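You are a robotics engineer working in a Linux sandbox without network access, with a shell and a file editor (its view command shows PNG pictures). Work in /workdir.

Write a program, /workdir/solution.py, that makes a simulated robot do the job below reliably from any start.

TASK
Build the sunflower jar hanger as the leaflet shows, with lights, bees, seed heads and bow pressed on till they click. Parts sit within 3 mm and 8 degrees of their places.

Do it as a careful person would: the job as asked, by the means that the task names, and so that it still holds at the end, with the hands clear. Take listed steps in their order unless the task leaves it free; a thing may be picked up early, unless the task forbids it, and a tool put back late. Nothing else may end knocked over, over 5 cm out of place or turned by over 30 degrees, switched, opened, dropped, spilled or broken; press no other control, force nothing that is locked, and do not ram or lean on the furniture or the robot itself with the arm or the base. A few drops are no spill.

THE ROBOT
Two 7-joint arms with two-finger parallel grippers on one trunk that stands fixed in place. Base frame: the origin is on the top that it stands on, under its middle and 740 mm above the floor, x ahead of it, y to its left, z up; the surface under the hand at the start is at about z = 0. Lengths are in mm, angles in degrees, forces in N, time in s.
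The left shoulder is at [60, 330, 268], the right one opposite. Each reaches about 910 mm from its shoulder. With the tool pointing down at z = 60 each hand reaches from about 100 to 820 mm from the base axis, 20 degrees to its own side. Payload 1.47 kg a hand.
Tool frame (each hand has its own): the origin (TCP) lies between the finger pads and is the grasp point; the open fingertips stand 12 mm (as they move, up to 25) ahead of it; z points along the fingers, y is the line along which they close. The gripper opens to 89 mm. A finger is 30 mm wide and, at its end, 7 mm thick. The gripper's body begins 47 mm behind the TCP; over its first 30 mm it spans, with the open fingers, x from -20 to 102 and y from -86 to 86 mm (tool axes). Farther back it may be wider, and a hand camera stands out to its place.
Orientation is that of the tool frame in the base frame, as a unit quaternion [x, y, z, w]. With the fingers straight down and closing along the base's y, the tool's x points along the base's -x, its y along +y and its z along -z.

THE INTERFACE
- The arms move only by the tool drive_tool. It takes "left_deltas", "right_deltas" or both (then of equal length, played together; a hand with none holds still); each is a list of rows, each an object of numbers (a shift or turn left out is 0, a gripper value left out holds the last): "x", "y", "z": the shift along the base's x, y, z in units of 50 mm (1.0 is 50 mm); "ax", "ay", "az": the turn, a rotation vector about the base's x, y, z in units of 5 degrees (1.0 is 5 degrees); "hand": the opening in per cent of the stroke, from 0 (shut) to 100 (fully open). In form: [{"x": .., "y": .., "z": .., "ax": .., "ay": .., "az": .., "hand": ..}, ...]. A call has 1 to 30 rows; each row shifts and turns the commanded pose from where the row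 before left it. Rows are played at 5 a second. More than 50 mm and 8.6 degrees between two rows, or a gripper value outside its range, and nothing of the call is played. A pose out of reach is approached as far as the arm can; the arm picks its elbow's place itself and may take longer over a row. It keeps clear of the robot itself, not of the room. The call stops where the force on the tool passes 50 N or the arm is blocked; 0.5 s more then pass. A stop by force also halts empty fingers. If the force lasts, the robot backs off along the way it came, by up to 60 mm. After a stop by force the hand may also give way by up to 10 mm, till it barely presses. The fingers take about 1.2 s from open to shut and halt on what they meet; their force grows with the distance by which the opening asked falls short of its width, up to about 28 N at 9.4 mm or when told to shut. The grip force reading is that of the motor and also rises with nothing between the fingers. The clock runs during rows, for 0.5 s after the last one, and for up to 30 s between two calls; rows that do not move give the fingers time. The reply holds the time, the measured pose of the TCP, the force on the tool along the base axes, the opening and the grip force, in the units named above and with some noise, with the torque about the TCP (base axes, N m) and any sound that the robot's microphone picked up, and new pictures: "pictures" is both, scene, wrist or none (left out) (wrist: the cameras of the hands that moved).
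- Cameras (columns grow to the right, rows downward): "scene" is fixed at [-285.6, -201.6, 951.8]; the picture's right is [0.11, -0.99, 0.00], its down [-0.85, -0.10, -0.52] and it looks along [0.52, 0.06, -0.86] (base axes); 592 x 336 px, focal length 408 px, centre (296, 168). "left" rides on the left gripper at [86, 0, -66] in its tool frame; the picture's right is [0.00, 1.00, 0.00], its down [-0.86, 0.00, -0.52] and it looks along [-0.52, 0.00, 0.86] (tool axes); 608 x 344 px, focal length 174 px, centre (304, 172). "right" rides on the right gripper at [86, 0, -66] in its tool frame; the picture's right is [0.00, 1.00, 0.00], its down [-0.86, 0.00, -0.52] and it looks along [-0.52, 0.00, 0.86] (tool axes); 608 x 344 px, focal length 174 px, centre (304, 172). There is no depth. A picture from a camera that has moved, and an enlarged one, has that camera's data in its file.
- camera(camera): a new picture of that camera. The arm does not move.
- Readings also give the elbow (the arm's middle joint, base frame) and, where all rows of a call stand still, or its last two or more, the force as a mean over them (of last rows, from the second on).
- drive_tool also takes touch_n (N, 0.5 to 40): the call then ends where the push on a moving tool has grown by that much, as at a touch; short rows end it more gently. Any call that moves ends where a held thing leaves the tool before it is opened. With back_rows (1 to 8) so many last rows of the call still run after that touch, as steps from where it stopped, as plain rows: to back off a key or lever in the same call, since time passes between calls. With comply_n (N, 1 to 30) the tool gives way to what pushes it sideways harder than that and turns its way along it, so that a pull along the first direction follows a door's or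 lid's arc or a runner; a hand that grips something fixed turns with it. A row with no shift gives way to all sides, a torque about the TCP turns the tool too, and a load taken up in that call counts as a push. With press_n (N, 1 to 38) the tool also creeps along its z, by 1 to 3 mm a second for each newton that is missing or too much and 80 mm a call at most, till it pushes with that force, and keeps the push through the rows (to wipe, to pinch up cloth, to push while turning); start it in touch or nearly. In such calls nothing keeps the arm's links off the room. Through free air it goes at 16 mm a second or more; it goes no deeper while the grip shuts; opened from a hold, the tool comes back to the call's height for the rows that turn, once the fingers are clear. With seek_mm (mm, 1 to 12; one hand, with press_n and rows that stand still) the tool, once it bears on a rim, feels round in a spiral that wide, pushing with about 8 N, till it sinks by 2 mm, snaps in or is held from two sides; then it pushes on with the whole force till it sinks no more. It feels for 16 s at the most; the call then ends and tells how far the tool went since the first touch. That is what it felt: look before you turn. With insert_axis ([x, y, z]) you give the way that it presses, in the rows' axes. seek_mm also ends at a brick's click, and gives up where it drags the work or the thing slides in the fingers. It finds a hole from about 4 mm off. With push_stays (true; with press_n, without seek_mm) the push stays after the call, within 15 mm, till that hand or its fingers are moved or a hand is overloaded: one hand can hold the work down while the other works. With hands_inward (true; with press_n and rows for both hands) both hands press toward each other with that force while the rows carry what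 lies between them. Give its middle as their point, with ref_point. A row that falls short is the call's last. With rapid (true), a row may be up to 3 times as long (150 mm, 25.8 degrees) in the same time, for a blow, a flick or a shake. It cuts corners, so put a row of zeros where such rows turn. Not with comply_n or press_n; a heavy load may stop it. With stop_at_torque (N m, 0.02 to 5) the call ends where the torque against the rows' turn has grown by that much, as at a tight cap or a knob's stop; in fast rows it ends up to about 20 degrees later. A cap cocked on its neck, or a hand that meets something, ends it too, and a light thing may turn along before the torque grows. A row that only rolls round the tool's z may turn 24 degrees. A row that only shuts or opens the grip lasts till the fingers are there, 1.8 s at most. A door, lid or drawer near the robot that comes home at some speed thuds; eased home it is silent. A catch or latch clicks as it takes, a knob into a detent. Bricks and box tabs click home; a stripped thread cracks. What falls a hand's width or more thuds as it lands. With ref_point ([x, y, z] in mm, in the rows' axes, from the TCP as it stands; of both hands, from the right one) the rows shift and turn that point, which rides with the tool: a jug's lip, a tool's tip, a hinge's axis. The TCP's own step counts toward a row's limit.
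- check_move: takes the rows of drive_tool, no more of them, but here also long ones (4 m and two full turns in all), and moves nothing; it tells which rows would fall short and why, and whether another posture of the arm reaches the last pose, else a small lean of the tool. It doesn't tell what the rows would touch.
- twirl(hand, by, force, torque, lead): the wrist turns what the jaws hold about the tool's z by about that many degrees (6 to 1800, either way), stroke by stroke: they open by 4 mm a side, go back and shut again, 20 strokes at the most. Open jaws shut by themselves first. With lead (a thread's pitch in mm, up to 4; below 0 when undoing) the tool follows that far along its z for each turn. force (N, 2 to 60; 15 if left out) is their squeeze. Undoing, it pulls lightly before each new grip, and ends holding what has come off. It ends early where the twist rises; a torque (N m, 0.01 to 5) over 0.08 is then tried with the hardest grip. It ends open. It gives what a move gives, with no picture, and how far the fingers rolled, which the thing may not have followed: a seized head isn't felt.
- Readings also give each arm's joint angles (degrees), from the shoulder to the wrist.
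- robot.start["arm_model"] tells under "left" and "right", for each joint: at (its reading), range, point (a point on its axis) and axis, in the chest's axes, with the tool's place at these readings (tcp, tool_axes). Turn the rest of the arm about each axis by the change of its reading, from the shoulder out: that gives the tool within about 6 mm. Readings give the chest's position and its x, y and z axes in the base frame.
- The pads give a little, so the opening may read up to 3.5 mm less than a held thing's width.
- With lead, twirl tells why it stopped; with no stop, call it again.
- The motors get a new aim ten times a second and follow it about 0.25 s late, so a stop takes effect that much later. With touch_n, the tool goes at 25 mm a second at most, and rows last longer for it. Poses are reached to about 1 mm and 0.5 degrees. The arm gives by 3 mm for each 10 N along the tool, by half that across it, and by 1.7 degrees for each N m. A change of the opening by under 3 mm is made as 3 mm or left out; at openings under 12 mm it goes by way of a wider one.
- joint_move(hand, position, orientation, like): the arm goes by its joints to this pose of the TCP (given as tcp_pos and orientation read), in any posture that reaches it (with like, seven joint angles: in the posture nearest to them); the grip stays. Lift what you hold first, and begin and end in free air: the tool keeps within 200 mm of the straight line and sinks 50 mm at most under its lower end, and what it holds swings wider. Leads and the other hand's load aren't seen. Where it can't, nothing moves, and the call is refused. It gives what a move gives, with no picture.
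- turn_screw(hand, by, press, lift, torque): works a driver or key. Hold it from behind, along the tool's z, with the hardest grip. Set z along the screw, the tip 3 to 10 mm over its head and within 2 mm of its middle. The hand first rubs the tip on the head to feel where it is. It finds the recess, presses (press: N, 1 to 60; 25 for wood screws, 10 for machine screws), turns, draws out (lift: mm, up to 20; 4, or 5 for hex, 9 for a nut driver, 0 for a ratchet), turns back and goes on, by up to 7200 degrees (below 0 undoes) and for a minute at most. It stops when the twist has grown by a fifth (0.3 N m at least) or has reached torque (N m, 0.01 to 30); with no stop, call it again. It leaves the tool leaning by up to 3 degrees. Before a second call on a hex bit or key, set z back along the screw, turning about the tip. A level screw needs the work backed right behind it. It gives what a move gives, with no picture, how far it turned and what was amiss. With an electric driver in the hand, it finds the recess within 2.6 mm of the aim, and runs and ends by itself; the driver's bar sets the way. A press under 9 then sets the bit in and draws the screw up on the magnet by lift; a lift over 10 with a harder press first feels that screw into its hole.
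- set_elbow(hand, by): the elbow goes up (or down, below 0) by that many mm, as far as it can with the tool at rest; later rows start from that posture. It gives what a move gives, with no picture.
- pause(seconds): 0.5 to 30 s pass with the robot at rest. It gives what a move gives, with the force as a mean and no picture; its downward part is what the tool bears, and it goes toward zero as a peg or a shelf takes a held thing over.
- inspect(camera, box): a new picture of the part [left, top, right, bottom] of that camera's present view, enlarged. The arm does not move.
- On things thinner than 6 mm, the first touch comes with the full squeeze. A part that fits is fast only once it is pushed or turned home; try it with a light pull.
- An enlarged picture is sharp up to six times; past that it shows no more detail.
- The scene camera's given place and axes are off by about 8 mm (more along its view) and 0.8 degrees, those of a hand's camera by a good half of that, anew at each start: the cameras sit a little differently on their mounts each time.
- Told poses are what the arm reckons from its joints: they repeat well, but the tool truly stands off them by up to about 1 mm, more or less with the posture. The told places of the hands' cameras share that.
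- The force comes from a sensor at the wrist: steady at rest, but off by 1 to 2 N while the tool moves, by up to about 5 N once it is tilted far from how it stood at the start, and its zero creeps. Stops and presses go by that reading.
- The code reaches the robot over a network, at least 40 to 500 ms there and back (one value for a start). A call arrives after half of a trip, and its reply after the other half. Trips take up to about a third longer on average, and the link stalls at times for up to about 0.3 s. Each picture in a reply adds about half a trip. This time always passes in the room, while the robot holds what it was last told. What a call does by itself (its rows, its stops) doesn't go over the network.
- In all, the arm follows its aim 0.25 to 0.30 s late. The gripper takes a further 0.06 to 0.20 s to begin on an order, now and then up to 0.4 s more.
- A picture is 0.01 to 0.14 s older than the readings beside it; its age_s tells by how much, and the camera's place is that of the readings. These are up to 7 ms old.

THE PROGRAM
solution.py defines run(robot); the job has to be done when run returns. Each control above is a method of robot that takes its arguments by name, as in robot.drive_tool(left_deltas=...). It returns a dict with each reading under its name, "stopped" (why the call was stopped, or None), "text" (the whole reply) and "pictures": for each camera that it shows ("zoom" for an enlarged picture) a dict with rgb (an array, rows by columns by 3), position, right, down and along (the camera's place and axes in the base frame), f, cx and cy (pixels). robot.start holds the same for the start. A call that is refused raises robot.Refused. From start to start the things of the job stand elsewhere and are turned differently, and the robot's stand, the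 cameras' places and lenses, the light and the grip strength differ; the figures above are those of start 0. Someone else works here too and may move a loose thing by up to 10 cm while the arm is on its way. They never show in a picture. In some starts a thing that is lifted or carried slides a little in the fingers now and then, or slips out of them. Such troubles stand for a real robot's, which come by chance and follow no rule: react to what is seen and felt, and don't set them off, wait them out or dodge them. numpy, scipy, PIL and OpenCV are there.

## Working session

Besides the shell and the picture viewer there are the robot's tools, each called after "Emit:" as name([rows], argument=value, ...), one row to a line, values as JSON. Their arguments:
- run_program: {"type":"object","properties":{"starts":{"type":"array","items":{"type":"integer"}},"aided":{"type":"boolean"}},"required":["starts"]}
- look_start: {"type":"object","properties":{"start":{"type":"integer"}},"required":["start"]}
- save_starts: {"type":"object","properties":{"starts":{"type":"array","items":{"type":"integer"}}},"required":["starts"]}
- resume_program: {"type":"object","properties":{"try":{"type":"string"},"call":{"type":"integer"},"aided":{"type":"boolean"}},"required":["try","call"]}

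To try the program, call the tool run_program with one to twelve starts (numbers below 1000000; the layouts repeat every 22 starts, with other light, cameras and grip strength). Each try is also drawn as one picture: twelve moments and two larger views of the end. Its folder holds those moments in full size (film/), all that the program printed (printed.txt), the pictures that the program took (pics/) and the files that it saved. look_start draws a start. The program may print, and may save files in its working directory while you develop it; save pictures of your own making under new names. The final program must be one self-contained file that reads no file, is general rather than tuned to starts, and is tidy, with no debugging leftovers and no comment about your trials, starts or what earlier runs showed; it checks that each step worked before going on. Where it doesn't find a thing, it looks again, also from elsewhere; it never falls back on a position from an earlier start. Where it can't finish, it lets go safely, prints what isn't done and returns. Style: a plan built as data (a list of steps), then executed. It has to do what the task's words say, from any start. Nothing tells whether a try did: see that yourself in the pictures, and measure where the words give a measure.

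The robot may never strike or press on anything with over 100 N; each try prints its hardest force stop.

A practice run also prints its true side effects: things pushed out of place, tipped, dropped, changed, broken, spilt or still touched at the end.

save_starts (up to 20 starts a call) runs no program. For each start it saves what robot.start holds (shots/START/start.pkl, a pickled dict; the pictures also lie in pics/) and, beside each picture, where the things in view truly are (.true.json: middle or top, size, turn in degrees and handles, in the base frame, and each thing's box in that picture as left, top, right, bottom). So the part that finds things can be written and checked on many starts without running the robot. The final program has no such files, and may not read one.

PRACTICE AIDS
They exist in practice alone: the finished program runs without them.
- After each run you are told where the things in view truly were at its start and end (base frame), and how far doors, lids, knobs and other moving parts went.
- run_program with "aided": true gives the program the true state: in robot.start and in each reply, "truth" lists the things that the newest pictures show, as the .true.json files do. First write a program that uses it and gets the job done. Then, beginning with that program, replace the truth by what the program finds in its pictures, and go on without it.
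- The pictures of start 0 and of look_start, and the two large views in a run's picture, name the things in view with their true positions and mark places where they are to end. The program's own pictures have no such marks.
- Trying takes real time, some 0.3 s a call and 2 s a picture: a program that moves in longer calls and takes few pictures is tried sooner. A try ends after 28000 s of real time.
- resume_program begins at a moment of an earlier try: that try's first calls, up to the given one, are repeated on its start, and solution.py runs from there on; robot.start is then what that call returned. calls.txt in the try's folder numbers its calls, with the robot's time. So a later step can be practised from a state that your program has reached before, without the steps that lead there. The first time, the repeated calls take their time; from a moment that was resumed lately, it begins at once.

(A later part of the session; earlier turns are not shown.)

```bash
cd /workdir && cat dev/src/75_scout.py dev/src/80_planner.py
```

```text
class Scout(Mover):
    """Knows where things are, and looks for them."""

    def __init__(self, robot):
        super().__init__(robot)
        self.board, self.things, self.clutter = None, [], np.zeros((0, 3))
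        self.done, self.views = [], []
        self.fallen = {}  # the kinds that may lie any way up, and where such a part was last
        self.cells = self.doubt = self.seen = None

    @property
    def fitted(self):
        return [Thing(step.kind, self.board.pose @ step.seat) for step in self.done]

    def obstacles(self, without):
        """Points on all but these things; the board and whatever bears them count as a little lower than they are."""
        clouds = [self.clutter + [0, 0, 6]]
        for thing in [self.board, *self.fitted, *self.things] if self.board else []:
            if thing not in without:
                bears = thing is self.board or any(thing.bears(other) for other in without)
                clouds.append(thing.cloud - 3 * bears * UP)
        return np.vstack(clouds)

    def get_bearings(self):
        """Find the leaflet and the board, turning the hands if need be, and calibrate both cameras."""
        pictures = [self.picture(data, name) for name, data in self.robot.start["pictures"].items()]
        for turn in (40, -80, None):
            self.leaflet = find_leaflet(pictures)
            poses, share = max((rough_boards(p) for p in pictures), key=lambda found: found[1])
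            if self.leaflet is not None and share > 0.15:
                break
            if turn is None:
                raise Trouble("the leaflet and the board can't be found")
            for hand in HANDS:
                self.shift(hand, [0, 0, 30, 0, 0, turn], touch_n=10)
                pictures.append(self.look(hand))
        self.board = Thing(BOARD, poses[0])
        views = [view for hand in sorted(HANDS, key=lambda hand: -norm(SHOULDER[hand] - self.board.middle))
                 for view in self.calibrate(hand)]
        self.leaflet = find_leaflet(views, self.leaflet)
        self.lay_out_cells()

    def calibrate(self, hand):
        """Find how the camera sits on its mount, from views of the board from several sides; returns these."""
        wholes, views, yaws = [], [], list(range(0, 360, 20))
        for along, slopes in ((0, (25, 10, 40)), (100, (10, 25)), (-100, (35, 20)), (0, (5, 20))) * 2:
            aim = apply(self.board.pose, [along, 0, BOARD_TOP])
            try:
                if len(views) == 4 or not (self.view(hand, aim, 240, slopes, yaws or AROUND)
                                           or self.view(hand, aim, 280, (10, 30, 45))):
                    continue
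            except Trouble:
                continue
            wholes.append(self.look(hand))
            if not views:
                self.find_board(wholes[0])
            views.append(self.enlarge(wholes[-1], self.board.points, 8, 4, 2))
            yaws = [yaw for yaw in yaws if abs(wrap(yaw - yaw_of(self.tool(hand)) - 180)) > 55]
        start = self.board.pose

        def place(x, picture):
            return picture.camera @ inverse(twist(x[:6])) @ inverse(picture.camera) @ start @ flat(*x[6:])

        x, found = fit(views, BOARD.shape, place, [5, 5, 5, 0.6, 0.6, 0.6, 20, 20, 0.02, 5], (12, 6, 3, 1.5, 0.7, 0.7))
        if found < 0.6 * BOARD.clear:
            raise Trouble(f"the {hand} camera can't be calibrated on the board")
        self.mount_error[hand], self.board.pose = twist(x[:6]), start @ flat(*x[6:])
        self.calibrated.add(hand)
        return [replace(whole, camera=whole.camera @ self.mount_error[hand]) for whole in wholes]

    def find_board(self, whole):
        """Look for the board all over the picture."""
        guesses = [refine([whole], Thing(BOARD, T), [10, 10, 5, 1, 1, 4], (12, 6, 3, 1.5))
                   for T in [*rough_boards(whole)[0], self.board.pose]]
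        self.board.pose = levelled(max(guesses, key=lambda guess: guess[1])[0].pose)

    def sight_board(self, whole, near, covered=()):
        """Measure the board anew, most closely round a point."""
        whole = replace(whole, hidden=whole.hidden.copy())
        for thing in [*self.fitted, *self.things, *covered]:
            whole.hide(thing.points)
        pictures, before = [whole, self.enlarge(whole, near[None], 70, 3)], self.board.pose
        for reaches in ((3, 1.5, 0.7), (6, 3, 1.5, 0.7)):
            board, quality = refine(pictures, Thing(BOARD, levelled(self.board.pose)), [3, 3, 1, 0.1, 0.1, 1], reaches)
            if quality > FAIR:
                self.board.pose = board.pose
                return
            self.find_board(whole)
        self.board.pose = before
        raise Trouble("the board can't be made out")

    def on_table(self, points, past_foot=-3):
        """Whether the points lie over the table, and no farther than that behind the leaflet's foot."""
        x, y, _ = np.moveaxis(apply(inverse(self.leaflet), points), -1, 0)
        behind = (x > past_foot) & (np.abs(y) < LEAFLET_SIZE[0] / 2 + 5)
        return (x > TABLE[0][0] + 10) & (x < TABLE[0][1] - 10) & (np.abs(y) < TABLE[1][1] - 10) & ~behind

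    def lay_out_cells(self):
        """Points all over the table, and how likely each is to hold something unknown that the hands can reach."""
        (x0, x1), (y0, y1) = TABLE
        self.cells = apply(self.leaflet, level(np.mgrid[x0:x1 + 30:30, y0:y1 + 30:30].reshape(2, -1).T, 0))
        reach = np.min([norm(self.cells[:, :2] - SHOULDER[hand][:2]) for hand in HANDS], 0)
        taken = (norm(self.cells[:, None] - FIXED_BALLS[:, :3]) < FIXED_BALLS[:, 3] + 10).any(1)
        self.doubt = (self.on_table(self.cells) & ~taken) * np.clip((900 - reach) / 150, 0, 1)
        self.seen = np.zeros(len(self.cells), bool)

    def take_stock(self, whole, middle, radius, tiles=1, slant=2.0, covered=()):
        """Bring what is known up to date, within that radius of the middle."""
        def of_interest(points):
            rays = points - whole.camera[:3, 3]
            return (self.on_table(points, 30) & (norm(rays[..., :2]) < -slant * rays[..., 2])
                    & (norm(points[..., :2] - middle[:2]) < radius))

        whole = replace(whole, hidden=whole.hidden.copy())
        half, length = LEAFLET_SIZE[0] / 2 + 4, LEAFLET_SIZE[1] + 4
        sheet = apply(self.leaflet, on_leaflet(np.tile([-half, half], 3), np.repeat([11, 45, length], 2)))
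        whole.hide(sheet[2:])  # a part may lie in front of the leaflet's lowest strip
        for thing in covered:
            whole.hide(apply(thing.pose, box(thing.kind.shape.points.min(0), thing.kind.shape.points.max(0), 2)))
        area = level(np.mgrid[-radius:radius:25j, -radius:radius:25j].reshape(2, -1).T + middle[:2], 6)
        area = area[of_interest(area) & whole.shows(whole.project(area))]
        if not len(area):
            return
        picture = self.enlarge(whole, area, radius / 12, 4, tiles)
        top = Map(picture, area[:, :2].min(0) - radius / 12, area[:, :2].max(0) + radius / 12, 1.0, of_interest, self.fallen)
        top.ignore(sheet[:4])
        kept = [thing for thing in self.things if top.sees(thing.cloud).mean() < 0.7]
        found, unknown = top.things([self.board, *self.fitted, *kept], [thing for thing in self.things if thing not in kept])
        whole.hide_balls(FIXED_BALLS + [0, 0, 0, 12])
        unknown = unknown[whole.shows(whole.project(unknown))]
        self.fallen.update({thing.kind: thing.middle for thing in self.things if thing.kind in self.fallen and thing not in kept
                            and all(norm(thing.middle - other.middle) > 30 for other in found)})
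        self.things = kept + [thing for thing in found if all(
            other.kind is not thing.kind or norm(other.middle - thing.middle) > 10 for other in self.fitted)]
        self.clutter = np.vstack([self.clutter[~top.sees(self.clutter)], unknown])
        for thing in self.things:
            self.clutter = self.clutter[cKDTree(thing.cloud[:, :2]).query(self.clutter[:, :2])[0] > 8]
        seen = top.sees(self.cells + [0, 0, 6])
        whole_cell = np.all([top.sees(self.cells + [x, y, 6]) for x in (-20, 20) for y in (-20, 20)], 0)
        self.seen |= seen
        self.doubt *= np.where(whole_cell, 0.04, np.where(seen, 0.4, 1.0))
        if len(unknown):
            self.suspect(unknown[::10], 25, 0.5)

    def suspect(self, points, spread, doubt):
        """Note that something unknown may lie round these points."""
        distance = cKDTree(np.reshape(points, (-1, 3))[:, :2]).query(self.cells[:, :2])[0]
        self.doubt = np.maximum(self.doubt, doubt * np.exp(-(distance / spread) ** 2) * (self.doubt > 0))

    def lose(self, kind, place, spread):
        """Note that a part of that kind lies somewhere round that place, any way up."""
        self.fallen[kind] = place * [1, 1, 0]
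        self.suspect(place, spread, 3)

    def survey(self, target=None):
        """Look at the target, or where something unknown is likeliest, from another side than before."""
        if target is None:
            want = self.doubt / (1 + (norm(self.cells - self.board.middle) / 500) ** 2)
            target = self.cells[np.argmax(np.exp(-(norm(self.cells[:, None] - self.cells) / 170) ** 2) @ want * want ** 0.3)]
        self.doubt *= 1 - 0.6 * np.exp(-(norm(self.cells - target) / 60) ** 2)
        before = [yaw for place, yaw in self.views if norm(place - target) < 130][-3:]
        yaws = [yaw for yaw in AROUND if all(abs(wrap(yaw - other)) > 40 for other in before)]
        for height, some in ((370, yaws), (260, yaws), (370, AROUND)):
            for hand in sorted(HANDS, key=lambda hand: abs(norm(SHOULDER[hand] - target) - 450) + 150 * (hand in self.parked)):
                if self.view(hand, target, height, (0, 15, 30, 45), some):
                    self.views.append((target, yaw_of(self.tool(hand)) + 180))
                    whole = self.look(hand)
                    if norm(target - self.board.middle) < 200:
                        with suppress(Trouble):
                            self.sight_board(whole, self.board.middle)
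                    return self.take_stock(whole, target, 1.2 * height, 4, 1.25)
# ---------------------------------------------------------------- planning how to move a part

SWEEP = 90.0  # how far the fingertips go to push a thing out of a tight spot
EASES = (0.0, 0.6, 1.3)  # shares of the safety margins that are given up in turn where there is little room


@dataclass(eq=False)
class Step:
    name: str
    kind: Kind
    seat: np.ndarray  # the part's place on the board
    entry: float  # how far over its seat it first meets the board's pin or hole
    clicks: bool = False


@dataclass(eq=False)
class Transfer:
    """One pick and place."""
    thing: Thing
    hand: str
    hold: Hold
    tool: np.ndarray  # in the thing's frame
    opening: float
    posture: np.ndarray  # in which the hand stands over the thing
    cost: float
    slant: float = 0.0  # of the way down to the thing
    spot: np.ndarray = None  # the pose in which the thing is set down, unless it goes to its seat
    troubles: int = 0


def can_set_down(tools):
    """Whether the tools, given over a level surface, point down and keep the hand off it."""
    balls = hand_balls(20)[1]
    return ((tools[:, 2, 2] < -0.25) & ((apply(tools, balls[:, :3])[..., 2] - balls[:, 3]).min(1) > 4)
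            & (apply(tools, box((-15, 0, 20), (15, 0, 25)))[..., 2].min(1) > -3))


def hanging(way):
    """The pose of a held thing when the fingers point straight down, and it or they reach the table."""
    T = pose(R=downward(0)) @ inverse(way.tool)
    return raised(T, max(-apply(T, way.thing.kind.shape.points)[:, 2].min(), 27))


def sweeps(thing, way):
    """Poses in which the shut fingertips stand behind the thing, to push it along that way; and how poor each push is."""
    pads, points, side = hand_balls(0)[0], thing.points, np.cross(UP, way)
    slopes = (0, 25, -25, 45, -45)
    leans = [about(0, a) @ about(1, b) for a in slopes for b in slopes if abs(a * b) < 45 * 45]
    heading = np.degrees(np.arctan2(way[1], way[0]))
    offsets = [(share * np.ptp(points @ side), up) for share in (0, 0.2, -0.2, 0.35, -0.35, 0.5, -0.5)
               for up in (1.8, 0.65 * np.ptp(points[:, 2]))]
    tools, costs = [], []
    for R in (about(2, heading + yaw) @ lean @ downward(0) for yaw in (0, 90, 180, 270) for lean in leans):
        balls = pads[:, :3] @ R.T
        bottom = (balls[:, 2] - pads[:, 3]).min()
        tip = balls[balls[:, 2] < bottom + 12]
        back = (points @ way).min() - (tip @ way).max() - 12
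        for aside, up in offsets:
            tools.append(pose(back * way + ((thing.middle - tip.mean(0)) @ side + aside) * side + (thing.foot[2] + up - bottom) * UP, R))
            costs.append(abs(aside) + up / 4 + 2 * abs(R[:, 0] @ way))
    return np.array(tools), np.array(costs)


def tipping(thing, tool):
    """The pose just over the table from which a thing, gripped so and let go, falls upright or onto its side; and its cost."""
    shape, on_back = thing.kind.shape, thing.rest[2, 2] < -0.5
    by_its_side = on_back and len(thing.kind.rests) > 2
    tools = np.array([pose(R=downward(0, tilt)) for tilt in range(-72, 55, 2)])
    poses = tools @ inverse(tool)
    pads, rest = ((apply(tools, balls[:, :3])[..., 2] - balls[:, 3]).min(1) for balls in hand_balls(40))
    lowest = apply(poses, shape.points)[..., 2].min(1)
    drop = np.maximum(lowest - np.minimum(pads - 2.5, rest - 8), 2)
    lean = np.degrees(np.arccos(np.clip(poses[:, 2, 2], -1, 1)))
    balance = np.degrees(np.arctan2((shape.points @ np.cross(tool[:3, 1], UP)).max(), shape.height / 2))
    costs = np.where(lean < balance - (4 if on_back else 25), lean / 10,
                     np.where(by_its_side & (np.abs(lean - 90) < 1.5), 12, np.inf)) + np.where(drop < 13, drop / 2, np.inf)
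    k = np.argmin(costs)
    return flat(z=drop[k] - lowest[k]) @ poses[k], costs[k]


class Planner(Scout):
    """Chooses the part, the hand and the grip, and where to set a part down in between."""

    def costs(self, space, poses, tools, per_degree=1 / 15, slant=0.0):
        """What it takes to grip a thing in each pose (rows) at each tool pose (columns), and the postures over it."""
        tools = np.asarray(poses)[:, None] @ tools
        costs, postures = space.reach(tools, self.joints(space.hand), slant=slant)
        return costs + per_degree * lean_of(tools), postures

    def grips(self, thing, without=()):
        """The ways in which the hands can take the thing where it lies, the easiest first."""
        if any(thing.bears(other) for other in self.things if other not in without):
            return []
        ways = []
        for hand in HANDS:
            for hold in (hold for hold in thing.kind.holds if hold.rest[2, :3] @ thing.pose[2, :3] > 0.3):
                tools = hold.tools(self.ease > 0)
                for spare, slant, penalty in [(12, 0, 0.0), (7, 0, 1.5)] + [(9, 1.4, 1.0)] * (self.ease > 0):
                    space = self.space_for(hand, hold.width + spare, (thing, *without))
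                    extra = penalty + hold.cost + 0.4 * (hand in self.parked)
                    costs, postures = (a[0] for a in self.costs(space, [thing.pose], tools, slant=slant))
                    ways += [Transfer(thing, hand, hold, tool, hold.width + spare, q, cost + extra, slant)
                             for tool, q, cost in zip(tools, postures, costs) if np.isfinite(cost)]
                    tools = tools[np.isinf(costs)]
                    if not len(tools):
                        break
        return sorted(ways, key=lambda way: way.cost)

    def seat_costs(self, step, hand, tools, without):
        """What it takes to bring the part to its seat with each of these grips."""
        space = self.space_for(hand, step.kind.holds[0].width + 8, without)
        return self.costs(space, step.kind.alike(self.board.pose @ step.seat), tools)[0].min(0)

    def spots(self, thing):
        """Free places on the table, those with room round them and on the way to the board first."""
        taken = np.vstack([self.obstacles((thing,))[::4], self.cells[~self.seen | (self.doubt == 0) | (self.doubt > 1)]])
        room = cKDTree(taken[:, :2]).query(self.cells[:, :2])[0] - max(thing.kind.shape.radius, 20)
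        cost = (norm(self.cells - thing.middle) + norm(self.cells - self.board.middle)) / 300 + np.maximum(70 - room, 0) / 15
        chosen = []
        for k in np.argsort(cost + 0.3 * RANDOM.random(len(cost))):
            if room[k] > 15 and len(chosen) < 30 and all(norm(self.cells[k] - other) > 55 for other, _ in chosen):
                chosen.append((self.cells[k], cost[k]))
        return chosen

    def grips_to_seat(self, step, thing):
        """For each hand the best few grips in which it can bring the thing to its seat: (room, tools, costs)."""
        hold, onward = thing.kind.holds[0], []
        tools = hold.tools(self.ease > 0)
        for hand in HANDS:
            costs = self.seat_costs(step, hand, tools, (thing,))
            best = np.argsort(costs)[:min(4, np.isfinite(costs).sum())]
            onward += [(self.space_for(hand, hold.width + 12, (thing,)), tools[best], costs[best])] * (len(best) > 0)
        return onward

    def grips_to_right(self, thing):
        """For each hand the grips in which it can stand the lying thing up or tip it over: (room, tools, costs)."""
        onward = []
        for hold in (hold for hold in thing.kind.holds if hold.rest is thing.rest):
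            tools = hold.tools()[can_set_down(hold.tools()) | np.isfinite([tipping(thing, tool)[1] for tool in hold.tools()])]
            onward += [(self.space_for(hand, hold.width + 12, (thing,)), tools, lean_of(thing.rest @ tools) / 15)
                       for hand in HANDS if len(tools)]
        return onward

    def by_way_of_table(self, ways, rest, onward=None):
        """The best of these ways to set their thing down in that rest, where one of the onward grips can take it."""
        ways = [way for way in ways if can_set_down(rest @ way.tool[None])[0]]
        ways = [way for hand in HANDS for way in [way for way in ways if way.hand == hand][:4]]
        if not ways or onward == []:
            return None
        thing, found = ways[0].thing, []
        spaces = [self.space_for(way.hand, way.hold.width + 12, (thing,)) for way in ways]
        for spot, spot_cost in self.spots(thing):
            poses = np.array([flat(*spot, yaw) @ rest for yaw in AROUND])
            after = 0.0 if onward is None else np.min(
                [(self.costs(space, poses, tools)[0] + costs).min(1) for space, tools, costs in onward], 0)
            if np.isinf(np.min(after)):
                continue
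            totals = np.array([way.cost + spot_cost + after + self.costs(space, poses, way.tool[None], 1 / 40)[0][:, 0]
                               for way, space in zip(ways, spaces)])
            k, turn = np.unravel_index(np.argmin(totals), totals.shape)
            if np.isfinite(totals[k, turn]):
                found.append(replace(ways[k], cost=totals[k, turn], spot=poses[turn]))
            if len(found) == 4:
                break
        return min(found, key=lambda way: way.cost, default=None)

    def aside(self, ways):
        """The best of these ways to put their thing out of the way: upright, else as it lay, else as it hangs."""
        rests = [UPRIGHT, ways[0].hold.rest, hanging(ways[0])] if ways else []
        return next(filter(None, (self.by_way_of_table(ways, rest) for rest in rests)), None)

    def tip_over(self, ways):
        """The best of these ways to turn their thing, which lies on its back or side, toward upright."""
        options = sorted(((way, *tipping(way.thing, way.tool)) for way in ways), key=lambda option: option[0].cost + 2 * option[2])
        return next(filter(None, (self.by_way_of_table([way], T) for way, T, cost in options[:4] if np.isfinite(cost))), None)

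    def straight_to_seat(self, step, ways):
        """The best of these ways that goes on to the seat in the same grip, or None."""
        found = []
        for hand in HANDS:
            some = [way for way in ways if way.hand == hand and way.hold is step.kind.holds[0]]
            costs = self.seat_costs(step, hand, np.array([way.tool for way in some]), (some[0].thing,)) if some else ()
            found += [replace(way, cost=way.cost + cost) for way, cost in zip(some, costs) if np.isfinite(cost)]
        return min(found, key=lambda way: way.cost, default=None)

    def transfers(self, step):
        """Transfers that bring a part for that step nearer to its seat, the best sort first; None where there is none."""
        near_seat = cKDTree(Thing(step.kind, self.board.pose @ step.seat).cloud[:, :2])
        in_the_way = [thing for thing in self.things if near_seat.query(thing.cloud[:, :2])[0].min() < 3]
        for other in in_the_way:
            if other.kind is not step.kind:
                yield self.aside(self.grips(other))
        parts = ([thing for thing in in_the_way if thing.kind is step.kind]
                 or [thing for thing in self.things if thing.kind is step.kind])
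        free = sorted(filter(None, map(self.grips, parts)), key=lambda ways: ways[0].cost)
        yield min(filter(None, (self.straight_to_seat(step, ways) for ways in free)), key=lambda way: way.cost, default=None)
        for ways in free:
            yield self.by_way_of_table(ways, UPRIGHT, self.grips_to_seat(step, ways[0].thing))
        for ways in (ways for ways in free if ways[0].hold.rest is not UPRIGHT):
            yield self.by_way_of_table(ways, UPRIGHT) or self.tip_over(ways)
            yield self.by_way_of_table(ways, ways[0].hold.rest, self.grips_to_right(ways[0].thing))
        for thing in (thing for thing in parts if all(ways[0].thing is not thing for ways in free)):
            for other in sorted(self.things, key=lambda other: norm(other.middle - thing.middle))[1:4]:
                if self.grips(thing, (other,)):
                    yield self.aside(self.grips(other))

    def plan(self, step):
        """The next transfer for that step, with full margins if that can be; None if there is none."""
        for self.ease in (0.0, 0.3, 1.0):
            for transfer in filter(None, self.transfers(step)):
                return transfer
        self.ease = 0.0

    def ways_out(self, thing):
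        """Directions in which the thing can slide away, and how tight it is where each one leads."""
        others = self.obstacles((thing,))
        others = cKDTree(others[others[:, 2] > thing.foot[2] + 2, :2])
        for way in level(oval(1, count=24), 0):
            path = thing.cloud + np.linspace(0, SWEEP - 15, 6)[:, None, None] * way
            beside = others.query(path[..., :2], distance_upper_bound=60)[0].min(1)
            room = np.minimum(self.space(HANDS[0]).from_room(path, 0), gap_between(path, np.zeros(1), FIXED_BALLS[:, :3], FIXED_BALLS[:, 3]))
            if beside[2:].min() > 2 and room.min() > min(room[0], 0) - 2 and self.on_table(thing.middle + 2 * SWEEP * way):
                yield way, norm(path[-1, 0] - self.board.middle) / 40 - min(beside[-1], room[-1], 50) / 8

    def plan_sweep(self, thing):
        """How to push a thing out of a tight spot: hand, pose, posture over it and shift; or None."""
        self.ease, options = EASES[-1], []
        for way, tightness in self.ways_out(thing):
            tools, poor = sweeps(thing, way)
            for hand in HANDS:
                through = self.space_for(hand, 0, (thing,))
                free = np.min([through.hand_gap(pose(far * way) @ tools) for far in np.linspace(0, SWEEP, 7)], 0) > 0
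                if free.any():
                    costs, postures = (a[0] for a in self.costs(self.space_for(hand, 0), [np.eye(4)], tools[free]))
                    options += [(cost + tightness + RANDOM.random(), hand, tool, q, SWEEP * way)
                                for cost, tool, q in zip(costs + poor[free], tools[free], postures) if np.isfinite(cost)]
        return min(options, key=lambda option: option[0])[1:] if options else None

    def crampedness(self, step, shift):
        """How hard the step's seat is to get at, with the board shifted so far; 0 if there is room enough."""
        step = replace(step, seat=inverse(self.board.pose) @ pose(shift) @ self.board.pose @ step.seat)
        cost = min(self.seat_costs(step, hand, step.kind.holds[0].tools(), (self.board,)).min() for hand in HANDS)
        return np.clip(cost - 2.5, 0, 10)

    def plan_slide(self, steps):
        """The shift of the board that gives most room at these seats without its running into anything."""
        others = cKDTree(self.obstacles((self.board,))[:, :2])
        outline = self.board.cloud[::5]

        def cost(shift):
            room = others.query(outline[:, :2] + shift[:2])[0].min() if others.n else np.inf
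            return (sum(self.crampedness(step, shift) for step in steps) + norm(shift) / 30 + max(20 - room, 0) / 5
                    + 10 * (~self.on_table(outline + 1.3 * shift)).any())

        return min([np.zeros(3), *level(oval(20, count=12), 0), *level(oval(33, count=12), 0)], key=cost)

    def plan_press(self, step, hand):
        """How to set the shut fingertips, or their lower edge, on the seated part: hand, pose and posture over it."""
        top = apply(self.board.pose @ step.seat, [0, 0, step.kind.shape.height])
        tools = np.array([pose(top, downward(yaw_of(self.tool(hand)) + yaw, tilt)) @ flat(-13.5 * np.sign(tilt), 0, -fingertip(0))
                          for yaw in AROUND for tilt in (0, 8, -8, 15, -15, 22, -22, 30, -30)])
        for self.ease in EASES:
            options = [(cost + 2 * (arm != hand) + lean_of(tool) / 3, arm, tool, q) for arm in HANDS
                       for cost, q, tool in zip(*self.space_for(arm, 0).reach(tools, self.joints(arm), 45), tools)
                       if np.isfinite(cost)]
            if options:
                return min(options, key=lambda option: option[0])[1:]
        raise Trouble(f"no hand can press on the {step.kind.name}")
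```

```bash
cd /workdir && cat dev/src/90_worker.py dev/src/95_run.py
```

```text
# ---------------------------------------------------------------- doing the work

class Worker(Planner):
    """Picks the parts up, fits them and checks each step."""

    def __init__(self, robot):
        super().__init__(robot)
        self.held = None  # the transfer that is under way
        self.inserted_by = None  # the hand that has just put a part on its seat

    def load(self, hand):
        if self.held and self.held.hand == hand:
            cloud = self.held.thing.kind.shape.cloud
            cloud = cloud[np.unique(np.round(cloud / 12), axis=0, return_index=True)[1]]
            return np.c_[apply(inverse(self.held.tool), cloud), np.full(len(cloud), 5.0)]

    def open_wide(self, hand, width):
        """Open the fingers so that the camera sees past them, as far as there is room."""
        for opening in (max(width + 20, 64), width + 20):
            if self.space_for(hand, opening).hand_gap(self.tool(hand)[None])[0] > 0:
                return self.grip(hand, opening)

    def lower(self, hand, goal, force, step=1.5, beyond=2.0):
        """Go straight down till something is touched; returns how high the tool then stands over the goal."""
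        self.shift(hand, [0, 0, goal[2, 3] - beyond - self.tool(hand)[2, 3]], step=step, touch_n=force, rest=2)
        return self.tool(hand)[2, 3] - goal[2, 3]

    def close_on(self, transfer, goal):
        """Go down round the thing to that pose of the tool, and shut the fingers on it."""
        hand, name = transfer.hand, transfer.thing.kind.name
        self.grip(hand, transfer.opening)
        self.move(hand, raised(goal, 22, transfer.slant), rest=2)
        self.move(hand, raised(goal, 5, transfer.slant), step=8, touch_n=4, rest=2)
        stopped = self.move(hand, goal, step=2, touch_n=4, rest=1)
        if apart(self.tool(hand), goal)[0] > 2.5:
            self.refused[hand].append(self.joints(hand))
            raise Trouble(f"the fingers can't get down beside the {name}")
        if stopped:
            self.shift(hand, [0, 0, 1])
        if not transfer.hold.suits(self.grip(hand, 0)):
            self.grip(hand, transfer.opening)
            raise Trouble(f"the fingers didn't close on the {name}")

    def slide_board(self, transfer, shift):
        """Draw the board over the table by its large post."""
        hand = transfer.hand
        self.travel(hand, transfer.posture, STROKE)
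        self.sight_board(self.look(hand), self.board.middle)
        self.close_on(transfer, self.board.pose @ transfer.tool)
        before = self.tool(hand)
        self.shift(hand, shift, step=3, touch_n=14, rest=2)
        self.board.pose = levelled(self.tool(hand) @ inverse(before) @ self.board.pose)
        self.grip(hand, transfer.opening)
        self.shift(hand, [0, 0, HOVER], step=15)
        self.grip(hand, STROKE)
        whole = self.look(hand)
        self.sight_board(whole, self.board.middle)
        self.take_stock(whole, self.board.middle, 260, 2)

    def make_room(self, steps):
        """Draw the board a little away from the robot, if that is in the way at one of the seats."""
        cramped, goal = [step for step in steps if self.crampedness(step, np.zeros(3))], None
        for _ in range(3 * bool(cramped)):
            try:
                if goal is None:
                    self.survey(self.board.middle)
                    self.survey(self.board.middle)
                    goal = self.board.middle + self.plan_slide(cramped)
                shift, ways = (goal - self.board.middle) * [1, 1, 0], self.grips(self.board)
                if ways and norm(shift) > 8:
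                    self.slide_board(ways[0], shift)
            except MISHAPS as trouble:
                print(f"board: {trouble}")
                self.recover(trouble)

    def pick(self, transfer):
        """Take a last look at the thing from close by, then grip and lift it."""
        hand, hold, name = transfer.hand, transfer.hold, transfer.thing.kind.name
        self.travel(hand, transfer.posture, transfer.opening)
        self.open_wide(hand, hold.width)
        expected = transfer.thing
        self.take_stock(self.look(hand), expected.middle, expected.kind.shape.radius + 55)
        planned = expected.pose @ transfer.tool
        options = [(thing, T) for thing in self.things if thing.kind is expected.kind and thing is not expected
                   for T in thing.kind.alike(thing.pose) if np.all(np.less(apart(T @ transfer.tool, planned), 20))]
        if not options:
            self.things = [thing for thing in self.things if thing is not expected]
            if not any(thing.kind is expected.kind and norm(thing.middle - expected.middle) < 40 for thing in self.things):
                self.suspect(expected.middle, 90, 1.5)
                self.refused[hand].append(transfer.posture)
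            raise Trouble(f"the {name} isn't where it was")
        thing, T = min(options, key=lambda option: sum(apart(option[1] @ transfer.tool, planned)))
        goal = T @ transfer.tool
        way_down = np.array([raised(goal, by, transfer.slant) for by in (0, 10, 20, 35)])
        if (any(thing.bears(other) for other in self.things)
                or self.space_for(hand, transfer.opening, (thing,)).hand_gap(way_down).min() < -0.8):
            raise Trouble(f"there is no room for the fingers round the {name}")
        self.close_on(transfer, goal)
        self.things.remove(thing)
        self.held = replace(transfer, thing=thing, tool=inverse(T) @ self.tool(hand))
        self.held.tool[:3, 3] -= self.held.tool[:3, 1] * ((self.held.tool[:3, 3] - transfer.tool[:3, 3]) @ self.held.tool[:3, 1])
        if self.board.bears(thing) and self.shift(hand, [0, 0, 32], step=4, touch_n=4):
            self.move(hand, goal, step=4, touch_n=10)
            self.release(8)
            self.refused[hand].append(transfer.posture)
            self.suspect(thing.middle, 60, 2)
            raise Trouble(f"the {name} is caught on the board")
        self.move(hand, raised(goal, HOVER, transfer.slant), step=15)

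    def sweep(self, thing):
        """Push a thing that no hand can take toward open table, if there is a way to."""
        plan = self.plan_sweep(thing)
        if plan:
            hand, tool, q, shift = plan
            self.travel(hand, q, 0)
            self.move(hand, raised(tool, 25), touch_n=6, rest=2)
            if not self.move(hand, tool, step=3, touch_n=4, rest=1):
                self.shift(hand, shift, step=4, touch_n=6)
            self.refused[hand].append(self.joints(hand))
            self.shift(hand, [0, 0, HOVER], step=15)
            self.things.remove(thing)
            self.lose(thing.kind, thing.middle + shift / 2, 70)

    def in_hand(self):
        """The held part, where it is taken to be."""
        held = self.held
        if self.opening(held.hand) < held.hold.width - 7 - held.hold.yields:
            raise Dropped(f"the {held.thing.kind.name} is no longer in the fingers")
        return Thing(held.thing.kind, self.tool(held.hand) @ inverse(held.tool))

    def sight_held(self, whole):
        """Measure how the part sits in the fingers; returns it."""
        held, tool, guess = self.held, self.tool(self.held.hand), self.in_hand()
        picture = replace(self.enlarge(whole, guess.points, 10), gloom=0.3)
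        thing, quality = refine([picture], guess, [2, 2, 1, 2, 2, 2], (3, 1.5, 0.7))
        if quality < GOOD + 0.1:
            slid = [Thing(guess.kind, tool @ twist([x, 0, z, 0, pitch, 0]) @ inverse(held.tool))
                    for x, z in ((0, 0), (-6, 0), (6, 0), (0, 5)) for pitch in (0, -12, 12)]
            thing, quality = max([(thing, quality + 0.1)] + [
                refine([picture], start, [4, 4, 4, 6, 6, 4], (5, 3, 1.5, 0.7)) for start in slid], key=lambda found: found[1])
        if quality < FAIR:
            raise Trouble(f"the {guess.kind.name} can't be made out in the fingers")
        if thing.kind in self.fallen:
            thing = right_way_up(picture, thing)
        held.tool = inverse(thing.pose) @ tool
        return thing

    def carry(self, poses):
        """Bring the held part over the easiest of these poses; returns its number."""
        held = self.held
        for self.ease in EASES:
            space = self.space_for(held.hand, held.hold.width + 8)
            costs, postures = self.costs(space, raised(np.array(poses), 2 * self.ease), held.tool[None])
            if np.isfinite(costs.min()):
                self.travel(held.hand, postures[np.argmin(costs), 0])
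                return np.argmin(costs)
        raise Trouble(f"the {held.thing.kind.name} can't be brought to its place in this grip")

    def release(self, *spares):
        held = self.held
        self.held = None
        for spare in spares:
            self.grip(held.hand, held.hold.width + spare)
        self.shift(held.hand, [0, 0, HOVER], step=15)

    def set_down(self):
        """Put the held part on its free spot of the table."""
        held, hand = self.held, self.held.hand
        self.carry([held.spot])
        whole = self.look(hand)
        thing, placed = self.in_hand(), Thing(held.thing.kind, held.spot)
        self.take_stock(whole, placed.middle, 120, covered=[thing])
        goal = held.spot @ held.tool
        if (cKDTree(self.obstacles(())[:, :2]).query(placed.cloud[:, :2])[0].min() < 8
                or self.space_for(hand, held.hold.width + 12).hand_gap(raised(goal, 2)[None])[0] < -0.8):
            raise Trouble(f"the spot for the {thing.kind.name} isn't free")
        self.move(hand, raised(goal, 7), step=10, touch_n=5, rest=1)
        too_high = all(self.lower(hand, goal, force, 1.2, 3) > 3 for force in (2, 4))
        if too_high and held.troubles < 2:
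            raise Trouble(f"the {thing.kind.name} can't be set down")
        self.release(9, 12)
        if np.allclose(placed.pose[2], placed.rest[2]) and not too_high:
            self.things.append(placed)
        else:
            self.lose(thing.kind, placed.middle, 70)

    def feel_in(self, step, hand, goal, width):
        """Lower the held part to the tool's goal, feeling round if it bears on a rim; returns whether it went in."""
        for height in (6, 2.5):
            self.move(hand, raised(goal, step.entry + height), step=4, rest=2)
        left, inside = self.lower(hand, goal, 4), min(step.entry - 2.2, 3.5)
        if left > step.entry + 3:
            self.refused[hand].append(self.joints(hand))
            self.suspect(goal[:3, 3], 60, 2)
            raise Trouble(f"something is in the way of the {step.kind.name}")
        if left > inside:
            self.shift(hand, [], rest=2, press_n=5, seek_mm=width, insert_axis=[0, 0, -1])
            x, y, left = self.tool(hand)[:3, 3] - goal[:3, 3]
            if left < inside:
                self.board.pose = flat(x, y) @ self.board.pose
        return left < inside

    def insert(self, step):
        """Put the held part onto its pin or into its hole, and let go once it is there."""
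        held, hand = self.held, self.held.hand
        seats = step.kind.alike(step.seat)
        seat = seats[self.carry(self.board.pose @ seats)]
        self.clicked = went_in = False
        for width in (2.5, 2.5, 4, 4):
            goal = self.board.pose @ seat @ held.tool
            self.move(hand, raised(goal, step.entry + 12), step=15, touch_n=8)
            whole, before = self.look(hand, goal[:3, 3]), self.in_hand()
            thing = self.sight_held(whole)
            self.sight_board(whole, apply(self.board.pose, seat[:3, 3]), [thing])
            goal = self.board.pose @ seat @ held.tool
            if np.any(np.greater(apart(self.tool(hand), raised(goal, step.entry + 12)), (25, 10))):
                raise Trouble(f"the {step.kind.name} or the board has shifted")
            sure = went_in and np.all(np.less(off_seat(thing, before.pose), (1.5, 4)))  # it went in without sliding
            went_in = self.feel_in(step, hand, goal, width)
            if went_in and (self.clicked or sure or self.sits(step, self.in_hand(), self.look(hand, goal[:3, 3]), 4)):
                self.inserted_by = hand
                return self.release(8)
            self.shift(hand, [0, 0, goal[2, 3] + step.entry + 6 - self.tool(hand)[2, 3]], step=8)
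        held.troubles += 1
        raise Trouble(f"the {step.kind.name} won't go on")

    def sits(self, step, guess, whole, within):
        """Whether the picture shows the part, taken to be at the guess, within that distance of its seat."""
        picture = replace(self.enlarge(whole, guess.points, 12), gloom=0.4)
        thing, quality = refine([picture], guess, [2, 2, 1, 2, 2, 4], (4, 2, 1, 0.7), BOARD_TOP - guess.pose[2, 3])
        return quality > FAIR and np.all(np.less(off_seat(thing, self.board.pose @ step.seat), (within, 7)))

    def press(self, step, hand):
        """Push the part home with the shut fingertips, harder and harder till it clicks; returns the hand that did so."""
        hand, goal, q = self.plan_press(step, hand)
        if np.abs(q - self.joints(hand)).max() > 20:
            self.travel(hand, q, 0)
        self.grip(hand, 0)
        self.move(hand, raised(goal, 8), step=15, touch_n=8, rest=3)
        idle = self.force(hand)
        loads = (10, 20, 29, 37, 43, 46, 48) if self.lower(hand, goal, 3, 1.2, 4) < 5 else ()
        touch, pushed = self.tool(hand)[:3, 3], np.zeros(3)
        for load in loads:
            push = (give(hand, self.joints(hand)) @ (self.force(hand) - idle - load * UP)
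                    + (touch - self.tool(hand)[:3, 3]) * [1, 1, 0])
            if self.clicked or self.shift(hand, push, rest=3):
                break
            pushed += push
        self.shift(hand, -pushed, step=5)
        if not self.clicked:
            self.refused[hand].append(self.joints(hand))
        self.shift(hand, [0, 0, HOVER - 10], step=15)
        return hand

    def check(self, step, hand):
        """Look at the board, from other sides if need be; returns whether the part sits on it as it should."""
        self.open_wide(hand, step.kind.holds[0].width)
        for turn in (0, 120, 120):
            seated = Thing(step.kind, self.board.pose @ step.seat)
            yaws = yaw_of(self.tool(hand)) + 180 + turn + np.array([-60, -30, 0, 30, 60])
            if turn and not self.view(hand, seated.middle, 190, (15, 30, 45), yaws):
                continue
            whole = self.look(hand, seated.middle)
            with suppress(Trouble):
                self.sight_board(whole, seated.middle, [seated])
            if self.sits(step, Thing(step.kind, self.board.pose @ step.seat), whole, 2.5):
                return True
        return False

    def secure(self, step):
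        """Press the inserted part home if it clicks, and make sure that it sits."""
        for _ in range(3 * step.clicks):
            if not self.clicked:
                self.inserted_by = self.press(step, self.inserted_by)
        sits = self.check(step, self.inserted_by) or self.clicked
        self.inserted_by = None
        if not sits:
            self.suspect(apply(self.board.pose, step.seat[:3, 3]), 60, 2)
            raise Trouble(f"the {step.kind.name} doesn't sit right")
        if step.clicks and not self.clicked:
            print(f"{step.name}: it sits in its place, but no click was heard")
        self.done.append(step)

    def next_transfer(self, step):
        """Plan the next transfer; till there is one, look round and push parts out of tight spots."""
        if self.doubt.max() > 1:
            self.survey()
        for attempt in range(14):
            transfer = self.plan(step)
            if transfer:
                return transfer
            stuck = [thing for thing in self.things if thing.kind is step.kind]
            if stuck and attempt > 1:
                self.sweep(stuck[attempt % len(stuck)])
            self.survey(self.fallen.get(step.kind) if attempt % 2 else None)
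        raise Missing(f"no {step.kind.name} can be found that a hand can take")

    def advance(self, step):
        """Do the next thing that the step needs."""
        if self.held and self.held.troubles > (self.held.spot is None):
            self.held = self.aside([self.held]) or self.held
        if self.inserted_by:
            self.secure(step)
        elif not self.held:
            self.pick(self.next_transfer(step))
        elif self.held.spot is None:
            self.insert(step)
        else:
            self.set_down()

    def recover(self, trouble):
        """Get the hands clear after trouble, and note where a lost part may lie."""
        if self.held and isinstance(trouble, Dropped):
            self.lose(self.held.thing.kind, self.tool(self.held.hand)[:3, 3], 120)
            self.held = None
            self.call("pause", seconds=2)
        if self.held:
            self.held.troubles += 1
            self.refused[self.held.hand].append(self.joints(self.held.hand))
        for hand in HANDS:
            with suppress(Trouble):
                self.rise(hand)

    def carry_out(self, step):
        """Do one step of the plan, trying again after trouble."""
        troubles = 0
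        for _ in range(70):
            if step in self.done or troubles > 20:
                break
            try:
                self.advance(step)
            except MISHAPS as trouble:
                print(f"{step.name}: {trouble}")
                troubles += 7 if isinstance(trouble, Missing) else 1
                self.recover(trouble)
        if step not in self.done:
            raise Trouble(f"the {step.name} can't be fitted")

    def look_over(self):
        """Look at the finished work; a step whose part has come loose again counts as not done."""
        self.fallen.update({step.kind: self.board.middle for step in self.done if not step.clicks})
        self.survey(self.board.middle)
        for step in [step for step in self.done if any(thing.kind is step.kind for thing in self.things)]:
            if not any(self.check(step, hand) for hand in HANDS):
                print(f"{step.name}: it has come loose")
                self.done.remove(step)

    def stand_clear(self):
        """Put down what is still held, and take the hands away from the work."""
        with suppress(*MISHAPS):
            if self.held:
                self.held = self.aside([self.held]) or self.held
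                if self.held.spot is not None:
                    self.set_down()
        with suppress(Trouble):
            if self.held:
                self.lower(self.held.hand, np.eye(4), 4, 10)
                self.release(12)
        for hand in HANDS if self.leaflet is not None else ():
            with suppress(*MISHAPS):
                self.rise(hand)
                self.park(hand)


def off_seat(thing, seat):
    """How far, and by what angle, a thing lies from its seat."""
    if not thing.kind.turns:
        return norm(thing.pose[:3, 3] - seat[:3, 3]), lean_of(inverse(seat) @ thing.pose)
    distances, angles = apart(thing.kind.alike(seat), thing.pose)
    return distances[0], angles.min()
# ---------------------------------------------------------------- the job, in the leaflet's order

PLAN = [
    *(Step(f"leaf {n}", LEAF, flat(x, y, BOARD_TOP, yaw), 8.8) for n, (x, y, yaw) in enumerate(LEAF_PLACES, 1)),
    Step("welcome plate", PLATE, flat(-82, -52, BOARD_TOP), 8.7),
    Step("raffia band", BAND, flat(-139, 0, BOARD_TOP), 17),
    *(Step(f"bee {n}", BEE, flat(*at, BOARD_TOP), 5.3, True) for n, at in enumerate(BEE_PINS, 1)),
    *(Step(f"light {n}", LIGHT, flat(*at, 4), 8, True) for n, at in enumerate(LIGHT_HOLES, 1)),
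    *(Step(f"{size} orange ring", RINGS[size, "orange"], flat(*at, 22), 31) for size, at in POSTS.items()),
    *(Step(f"{size} yellow ring", RINGS[size, "yellow"], flat(*at, 34, 180 / 14), 19) for size, at in POSTS.items()),
    *(Step(HEADS[size].name, HEADS[size], flat(*at, 46), 7, True) for size, at in POSTS.items()),
    Step("bow", BOW, flat(*BAND_PINS[0], 23), 6, True),
]


def run(robot):
    worker = Worker(robot)
    try:
        worker.get_bearings()
        worker.make_room(PLAN)
        for step in PLAN:
            worker.carry_out(step)
        worker.look_over()
        for step in PLAN:
            worker.carry_out(step)
    except MISHAPS as trouble:
        print(f"Stopped: {trouble}.")
    worker.stand_clear()
    missing = [step.name for step in PLAN if step not in worker.done]
    print("Not done: " + ", ".join(missing) if missing else "The jar hanger is built.")
```

```bash
cd /workdir && cat dev/t_sweep.py dev/t_rescue.py dev/t_foot.py dev/ed.py dev/x_resume.py dev/x_drop.py dev/allplan.sh; nproc
```

```text
from dbg import *
from t_rescue import last
for run in ('035_start6','035_start20','035_start18'):
    w=restore(last(run)); th=[t for t in w.things if t.kind is BEE]
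    for t in th:
        t.pose=raised(t.pose,-t.foot[2]); t0=time.time(); print(run,r1(t.middle),'grips',[len(w.grips(t)) for w.ease in (0,1)]); p=w.plan_sweep(t)
        print('   ',p and (p[0],r1(p[1][:3,3]),'z',r1(p[1][:3,2],2),'x',r1(p[1][:3,0],2),r1(p[3])),'ease',w.ease,'%.1fs'%(time.time()-t0))
from dbg import *
def last(run): return sorted(glob.glob(f'/workdir/runs/{run}/st/*_trouble.pkl'))[-1]
def any_holds(thing):
    rest=thing.kind.shape.resting(thing.pose[:3,:3]); pts=apply(rest,thing.kind.shape.points); mid=(pts.min(0)+pts.max(0))/2
    spans={yaw:np.ptp(pts@about(2,yaw)[:,1]) for yaw in range(0,180,15)}
    return [Hold(s,(y,y+180),(1.8,2*mid[2]),mid[:2],(0,25,-25,45,55,-45,-64),rest,s-min(spans.values()),13) for y,s in spans.items() if s<70]
if __name__=='__main__':
  for run in ('035_start6','035_start20','035_start18'):
    w=restore(last(run)); th=[t for t in w.things if t.kind is BEE]
    print(run,[(r1(t.middle),r1(np.degrees(np.arccos(t.pose[2,2])))) for t in th])
    for t in th:
        old=BEE.holds
        for w.ease in (0,1,1.3):
            BEE.holds=tuple(any_holds(t)); t0=time.time(); ways=w.grips(t); BEE.holds=old
            print('  ease',w.ease,len(ways),len(w.grips(t)),'%.1fs'%(time.time()-t0),[(x.hand,r1(x.cost),r1(lean_of(t.pose@x.tool)),r1(x.hold.width)) for x in ways[:3]])
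from t_fall import *
import t_fall
def remap2(f):
    d=undump(f); p=unpack(d['pics'][0]); m,r=d['middle'],d['radius']
    w=restore(sorted(glob.glob(os.path.dirname(f)+'/*_state.pkl'))[0]); slant=1.25 if r>200 else 2
    half=LEAFLET_SIZE[0]/2+4; sheet=apply(w.leaflet,on_leaflet(np.tile([-half,half],3),np.repeat([11,45,310],2)))
    if int(f.split('runs/')[1][:3])<=41:
        e=replace(p,hidden=0*p.hidden); e.hide(apply(w.leaflet,on_leaflet(np.tile([-half-3,half+3],2),np.repeat([-4,45],2)))); p.hidden=p.hidden*(1-e.hidden); p.hide(sheet[2:]); p.hide_fingers(1.0)
    def oi(points):
        rays=points-p.camera[:3,3]; return w.on_table(points,30)&(norm(rays[...,:2])<-slant*rays[...,2])&(norm(points[...,:2]-m[:2])<r)
    area=level(np.mgrid[-r:r:25j,-r:r:25j].reshape(2,-1).T+m[:2],6); area=area[oi(area)&p.shows(p.project(area))]
    top=Map(p,area[:,:2].min(0)-r/12,area[:,:2].max(0)+r/12,1.0,oi); top.ignore(sheet[:4]); return d,top
t_fall.remap=remap2
if __name__=='__main__':
    cases([('040_start3',1082,3,'light',(552,-88)),('040_start3',1284,3,'light',(552,-88)),('040_start5',1199,7,'light',(533,-185)),('040_start9',1240,8,'light',(534,-343)),('040_start1',1410,2,'light',(500,-198)),('040_start1',2378,5,'brown',(260,-265))])
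def sub(f,a,b,n=1):
    import glob
    f=glob.glob('/workdir/dev/src/'+f+'*')[0]
    s=open(f).read(); assert s.count(a)>=1,(f,a); assert n==0 or s.count(a)==1,('many',f,a); open(f,'w').write(s.replace(a,b))
def setm(f,name,text):
    "replace a method or function by name"
    import glob,re
    f=glob.glob('/workdir/dev/src/'+f+'*')[0]; L=open(f).read().split('\n')
    i=[k for k,l in enumerate(L) if re.match(r'\s*def '+name+r'\(',l)]; assert len(i)==1,(name,i); i=i[0]; ind=len(L[i])-len(L[i].lstrip()); j=i+1
    while j<len(L) and (not L[j].strip() or len(L[j])-len(L[j].lstrip())>ind): j+=1
    while not L[j-1].strip(): j-=1
    L[i:j]=text.strip('\n').split('\n') if text else []; open(f,'w').write('\n'.join(L))
"experiment: go on from a saved worker state of an earlier try"
import sys; sys.path.insert(0,'/workdir/dev')
import dbg, main
from dbg import *
def run(robot):
    f,steps=open('/workdir/dev/resume.txt').read().split()
    W=main.Worker; W.make_room=lambda *a:None
    done=len(undump(f)['done']); del main.PLAN[done+int(steps):]
    dbg.instrument(robot,f)
"experiment: the whole job with drops put in"
import sys; sys.path.insert(0,'/workdir/dev')
import dbg, main
from dbg import *
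P_LIFT,P_SEAT,P_FLIP=0.07,0.28,0.25
def run(robot):
    rng=np.random.default_rng(int(abs(robot.start['left_tcp_pos'][0]*10))+SEED); W=main.Worker; count={}
    def drop(w,where,tilt):
        h=w.held; n=count[h.thing.kind.name,len(w.done)]=count.get((h.thing.kind.name,len(w.done)),0)+1
        if n>1: return
        if tilt:
            T=w.tool(h.hand); axis=T[:3,1]*np.sign(rng.normal()) if rng.random()<.3 else T[:3,0]*np.sign(rng.normal())
            w.shift(h.hand,[0,0,35]); w.shift(h.hand,[0,0,0,*(axis*tilt)],touch_n=8)
        v=rng.normal(0,9,2)
        w.call('drive_tool',**{h.hand+'_deltas':[dict(x=v[0]/50,y=v[1]/50,hand=min((h.hold.width+16)/.889,100))]*2+[{}]*2})
        main.print(f'INJECT: {h.thing.kind.name} {where} tilt {tilt:.0f} at {r1(w.tool(h.hand)[:3,3],0)}')
        raise Dropped('injected')
    oldpick,oldcarry,oldout=W.pick,W.carry,W.carry_out
    def pick(w,t):
        oldpick(w,t)
        small=t.thing.kind in (BEE,LEAF,*HEADS.values())
        if rng.random()<P_LIFT*(3 if small else 1): drop(w,'lift',rng.uniform(35,55)*small*(rng.random()<P_FLIP))
    def carry(w,poses):
        k=oldcarry(w,poses)
        if w.held.spot is None and rng.random()<P_SEAT*(1 if len(w.done)<13 else 1.5):
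            w.shift(w.held.hand,[0,0,-rng.uniform(0,20)]); drop(w,'seat',0)
        return k
    W.pick,W.carry=pick,carry
    dbg.instrument(robot)
SEED=1
cd /workdir/dev; export OMP_NUM_THREADS=1 OPENBLAS_NUM_THREADS=1; (python3 t_plan.py 0 1 2 3 4 5 6 7 8 9 10 > /tmp/p1.txt 2>&1 &  python3 t_plan.py 11 12 13 14 15 16 17 18 19 20 21 > /tmp/p2.txt 2>&1; wait); cat /tmp/p1.txt /tmp/p2.txt | sed -E 's/ [01]s//g; s/ +/ /g' | python3 -c "
import sys,re
for l in sys.stdin:
    p=l.strip().split('; '); h=' '.join(p[0].split(' ')[:2]); p[0]=' '.join(p[0].split(' ')[2:])
    print(h,'; '.join(x for x in p if '!!' in x or 'EASE' in x or 'rror' in x or 'via' in x and not x.startswith('light') or re.search(r'c(1\d)\.',x)))"
2
```

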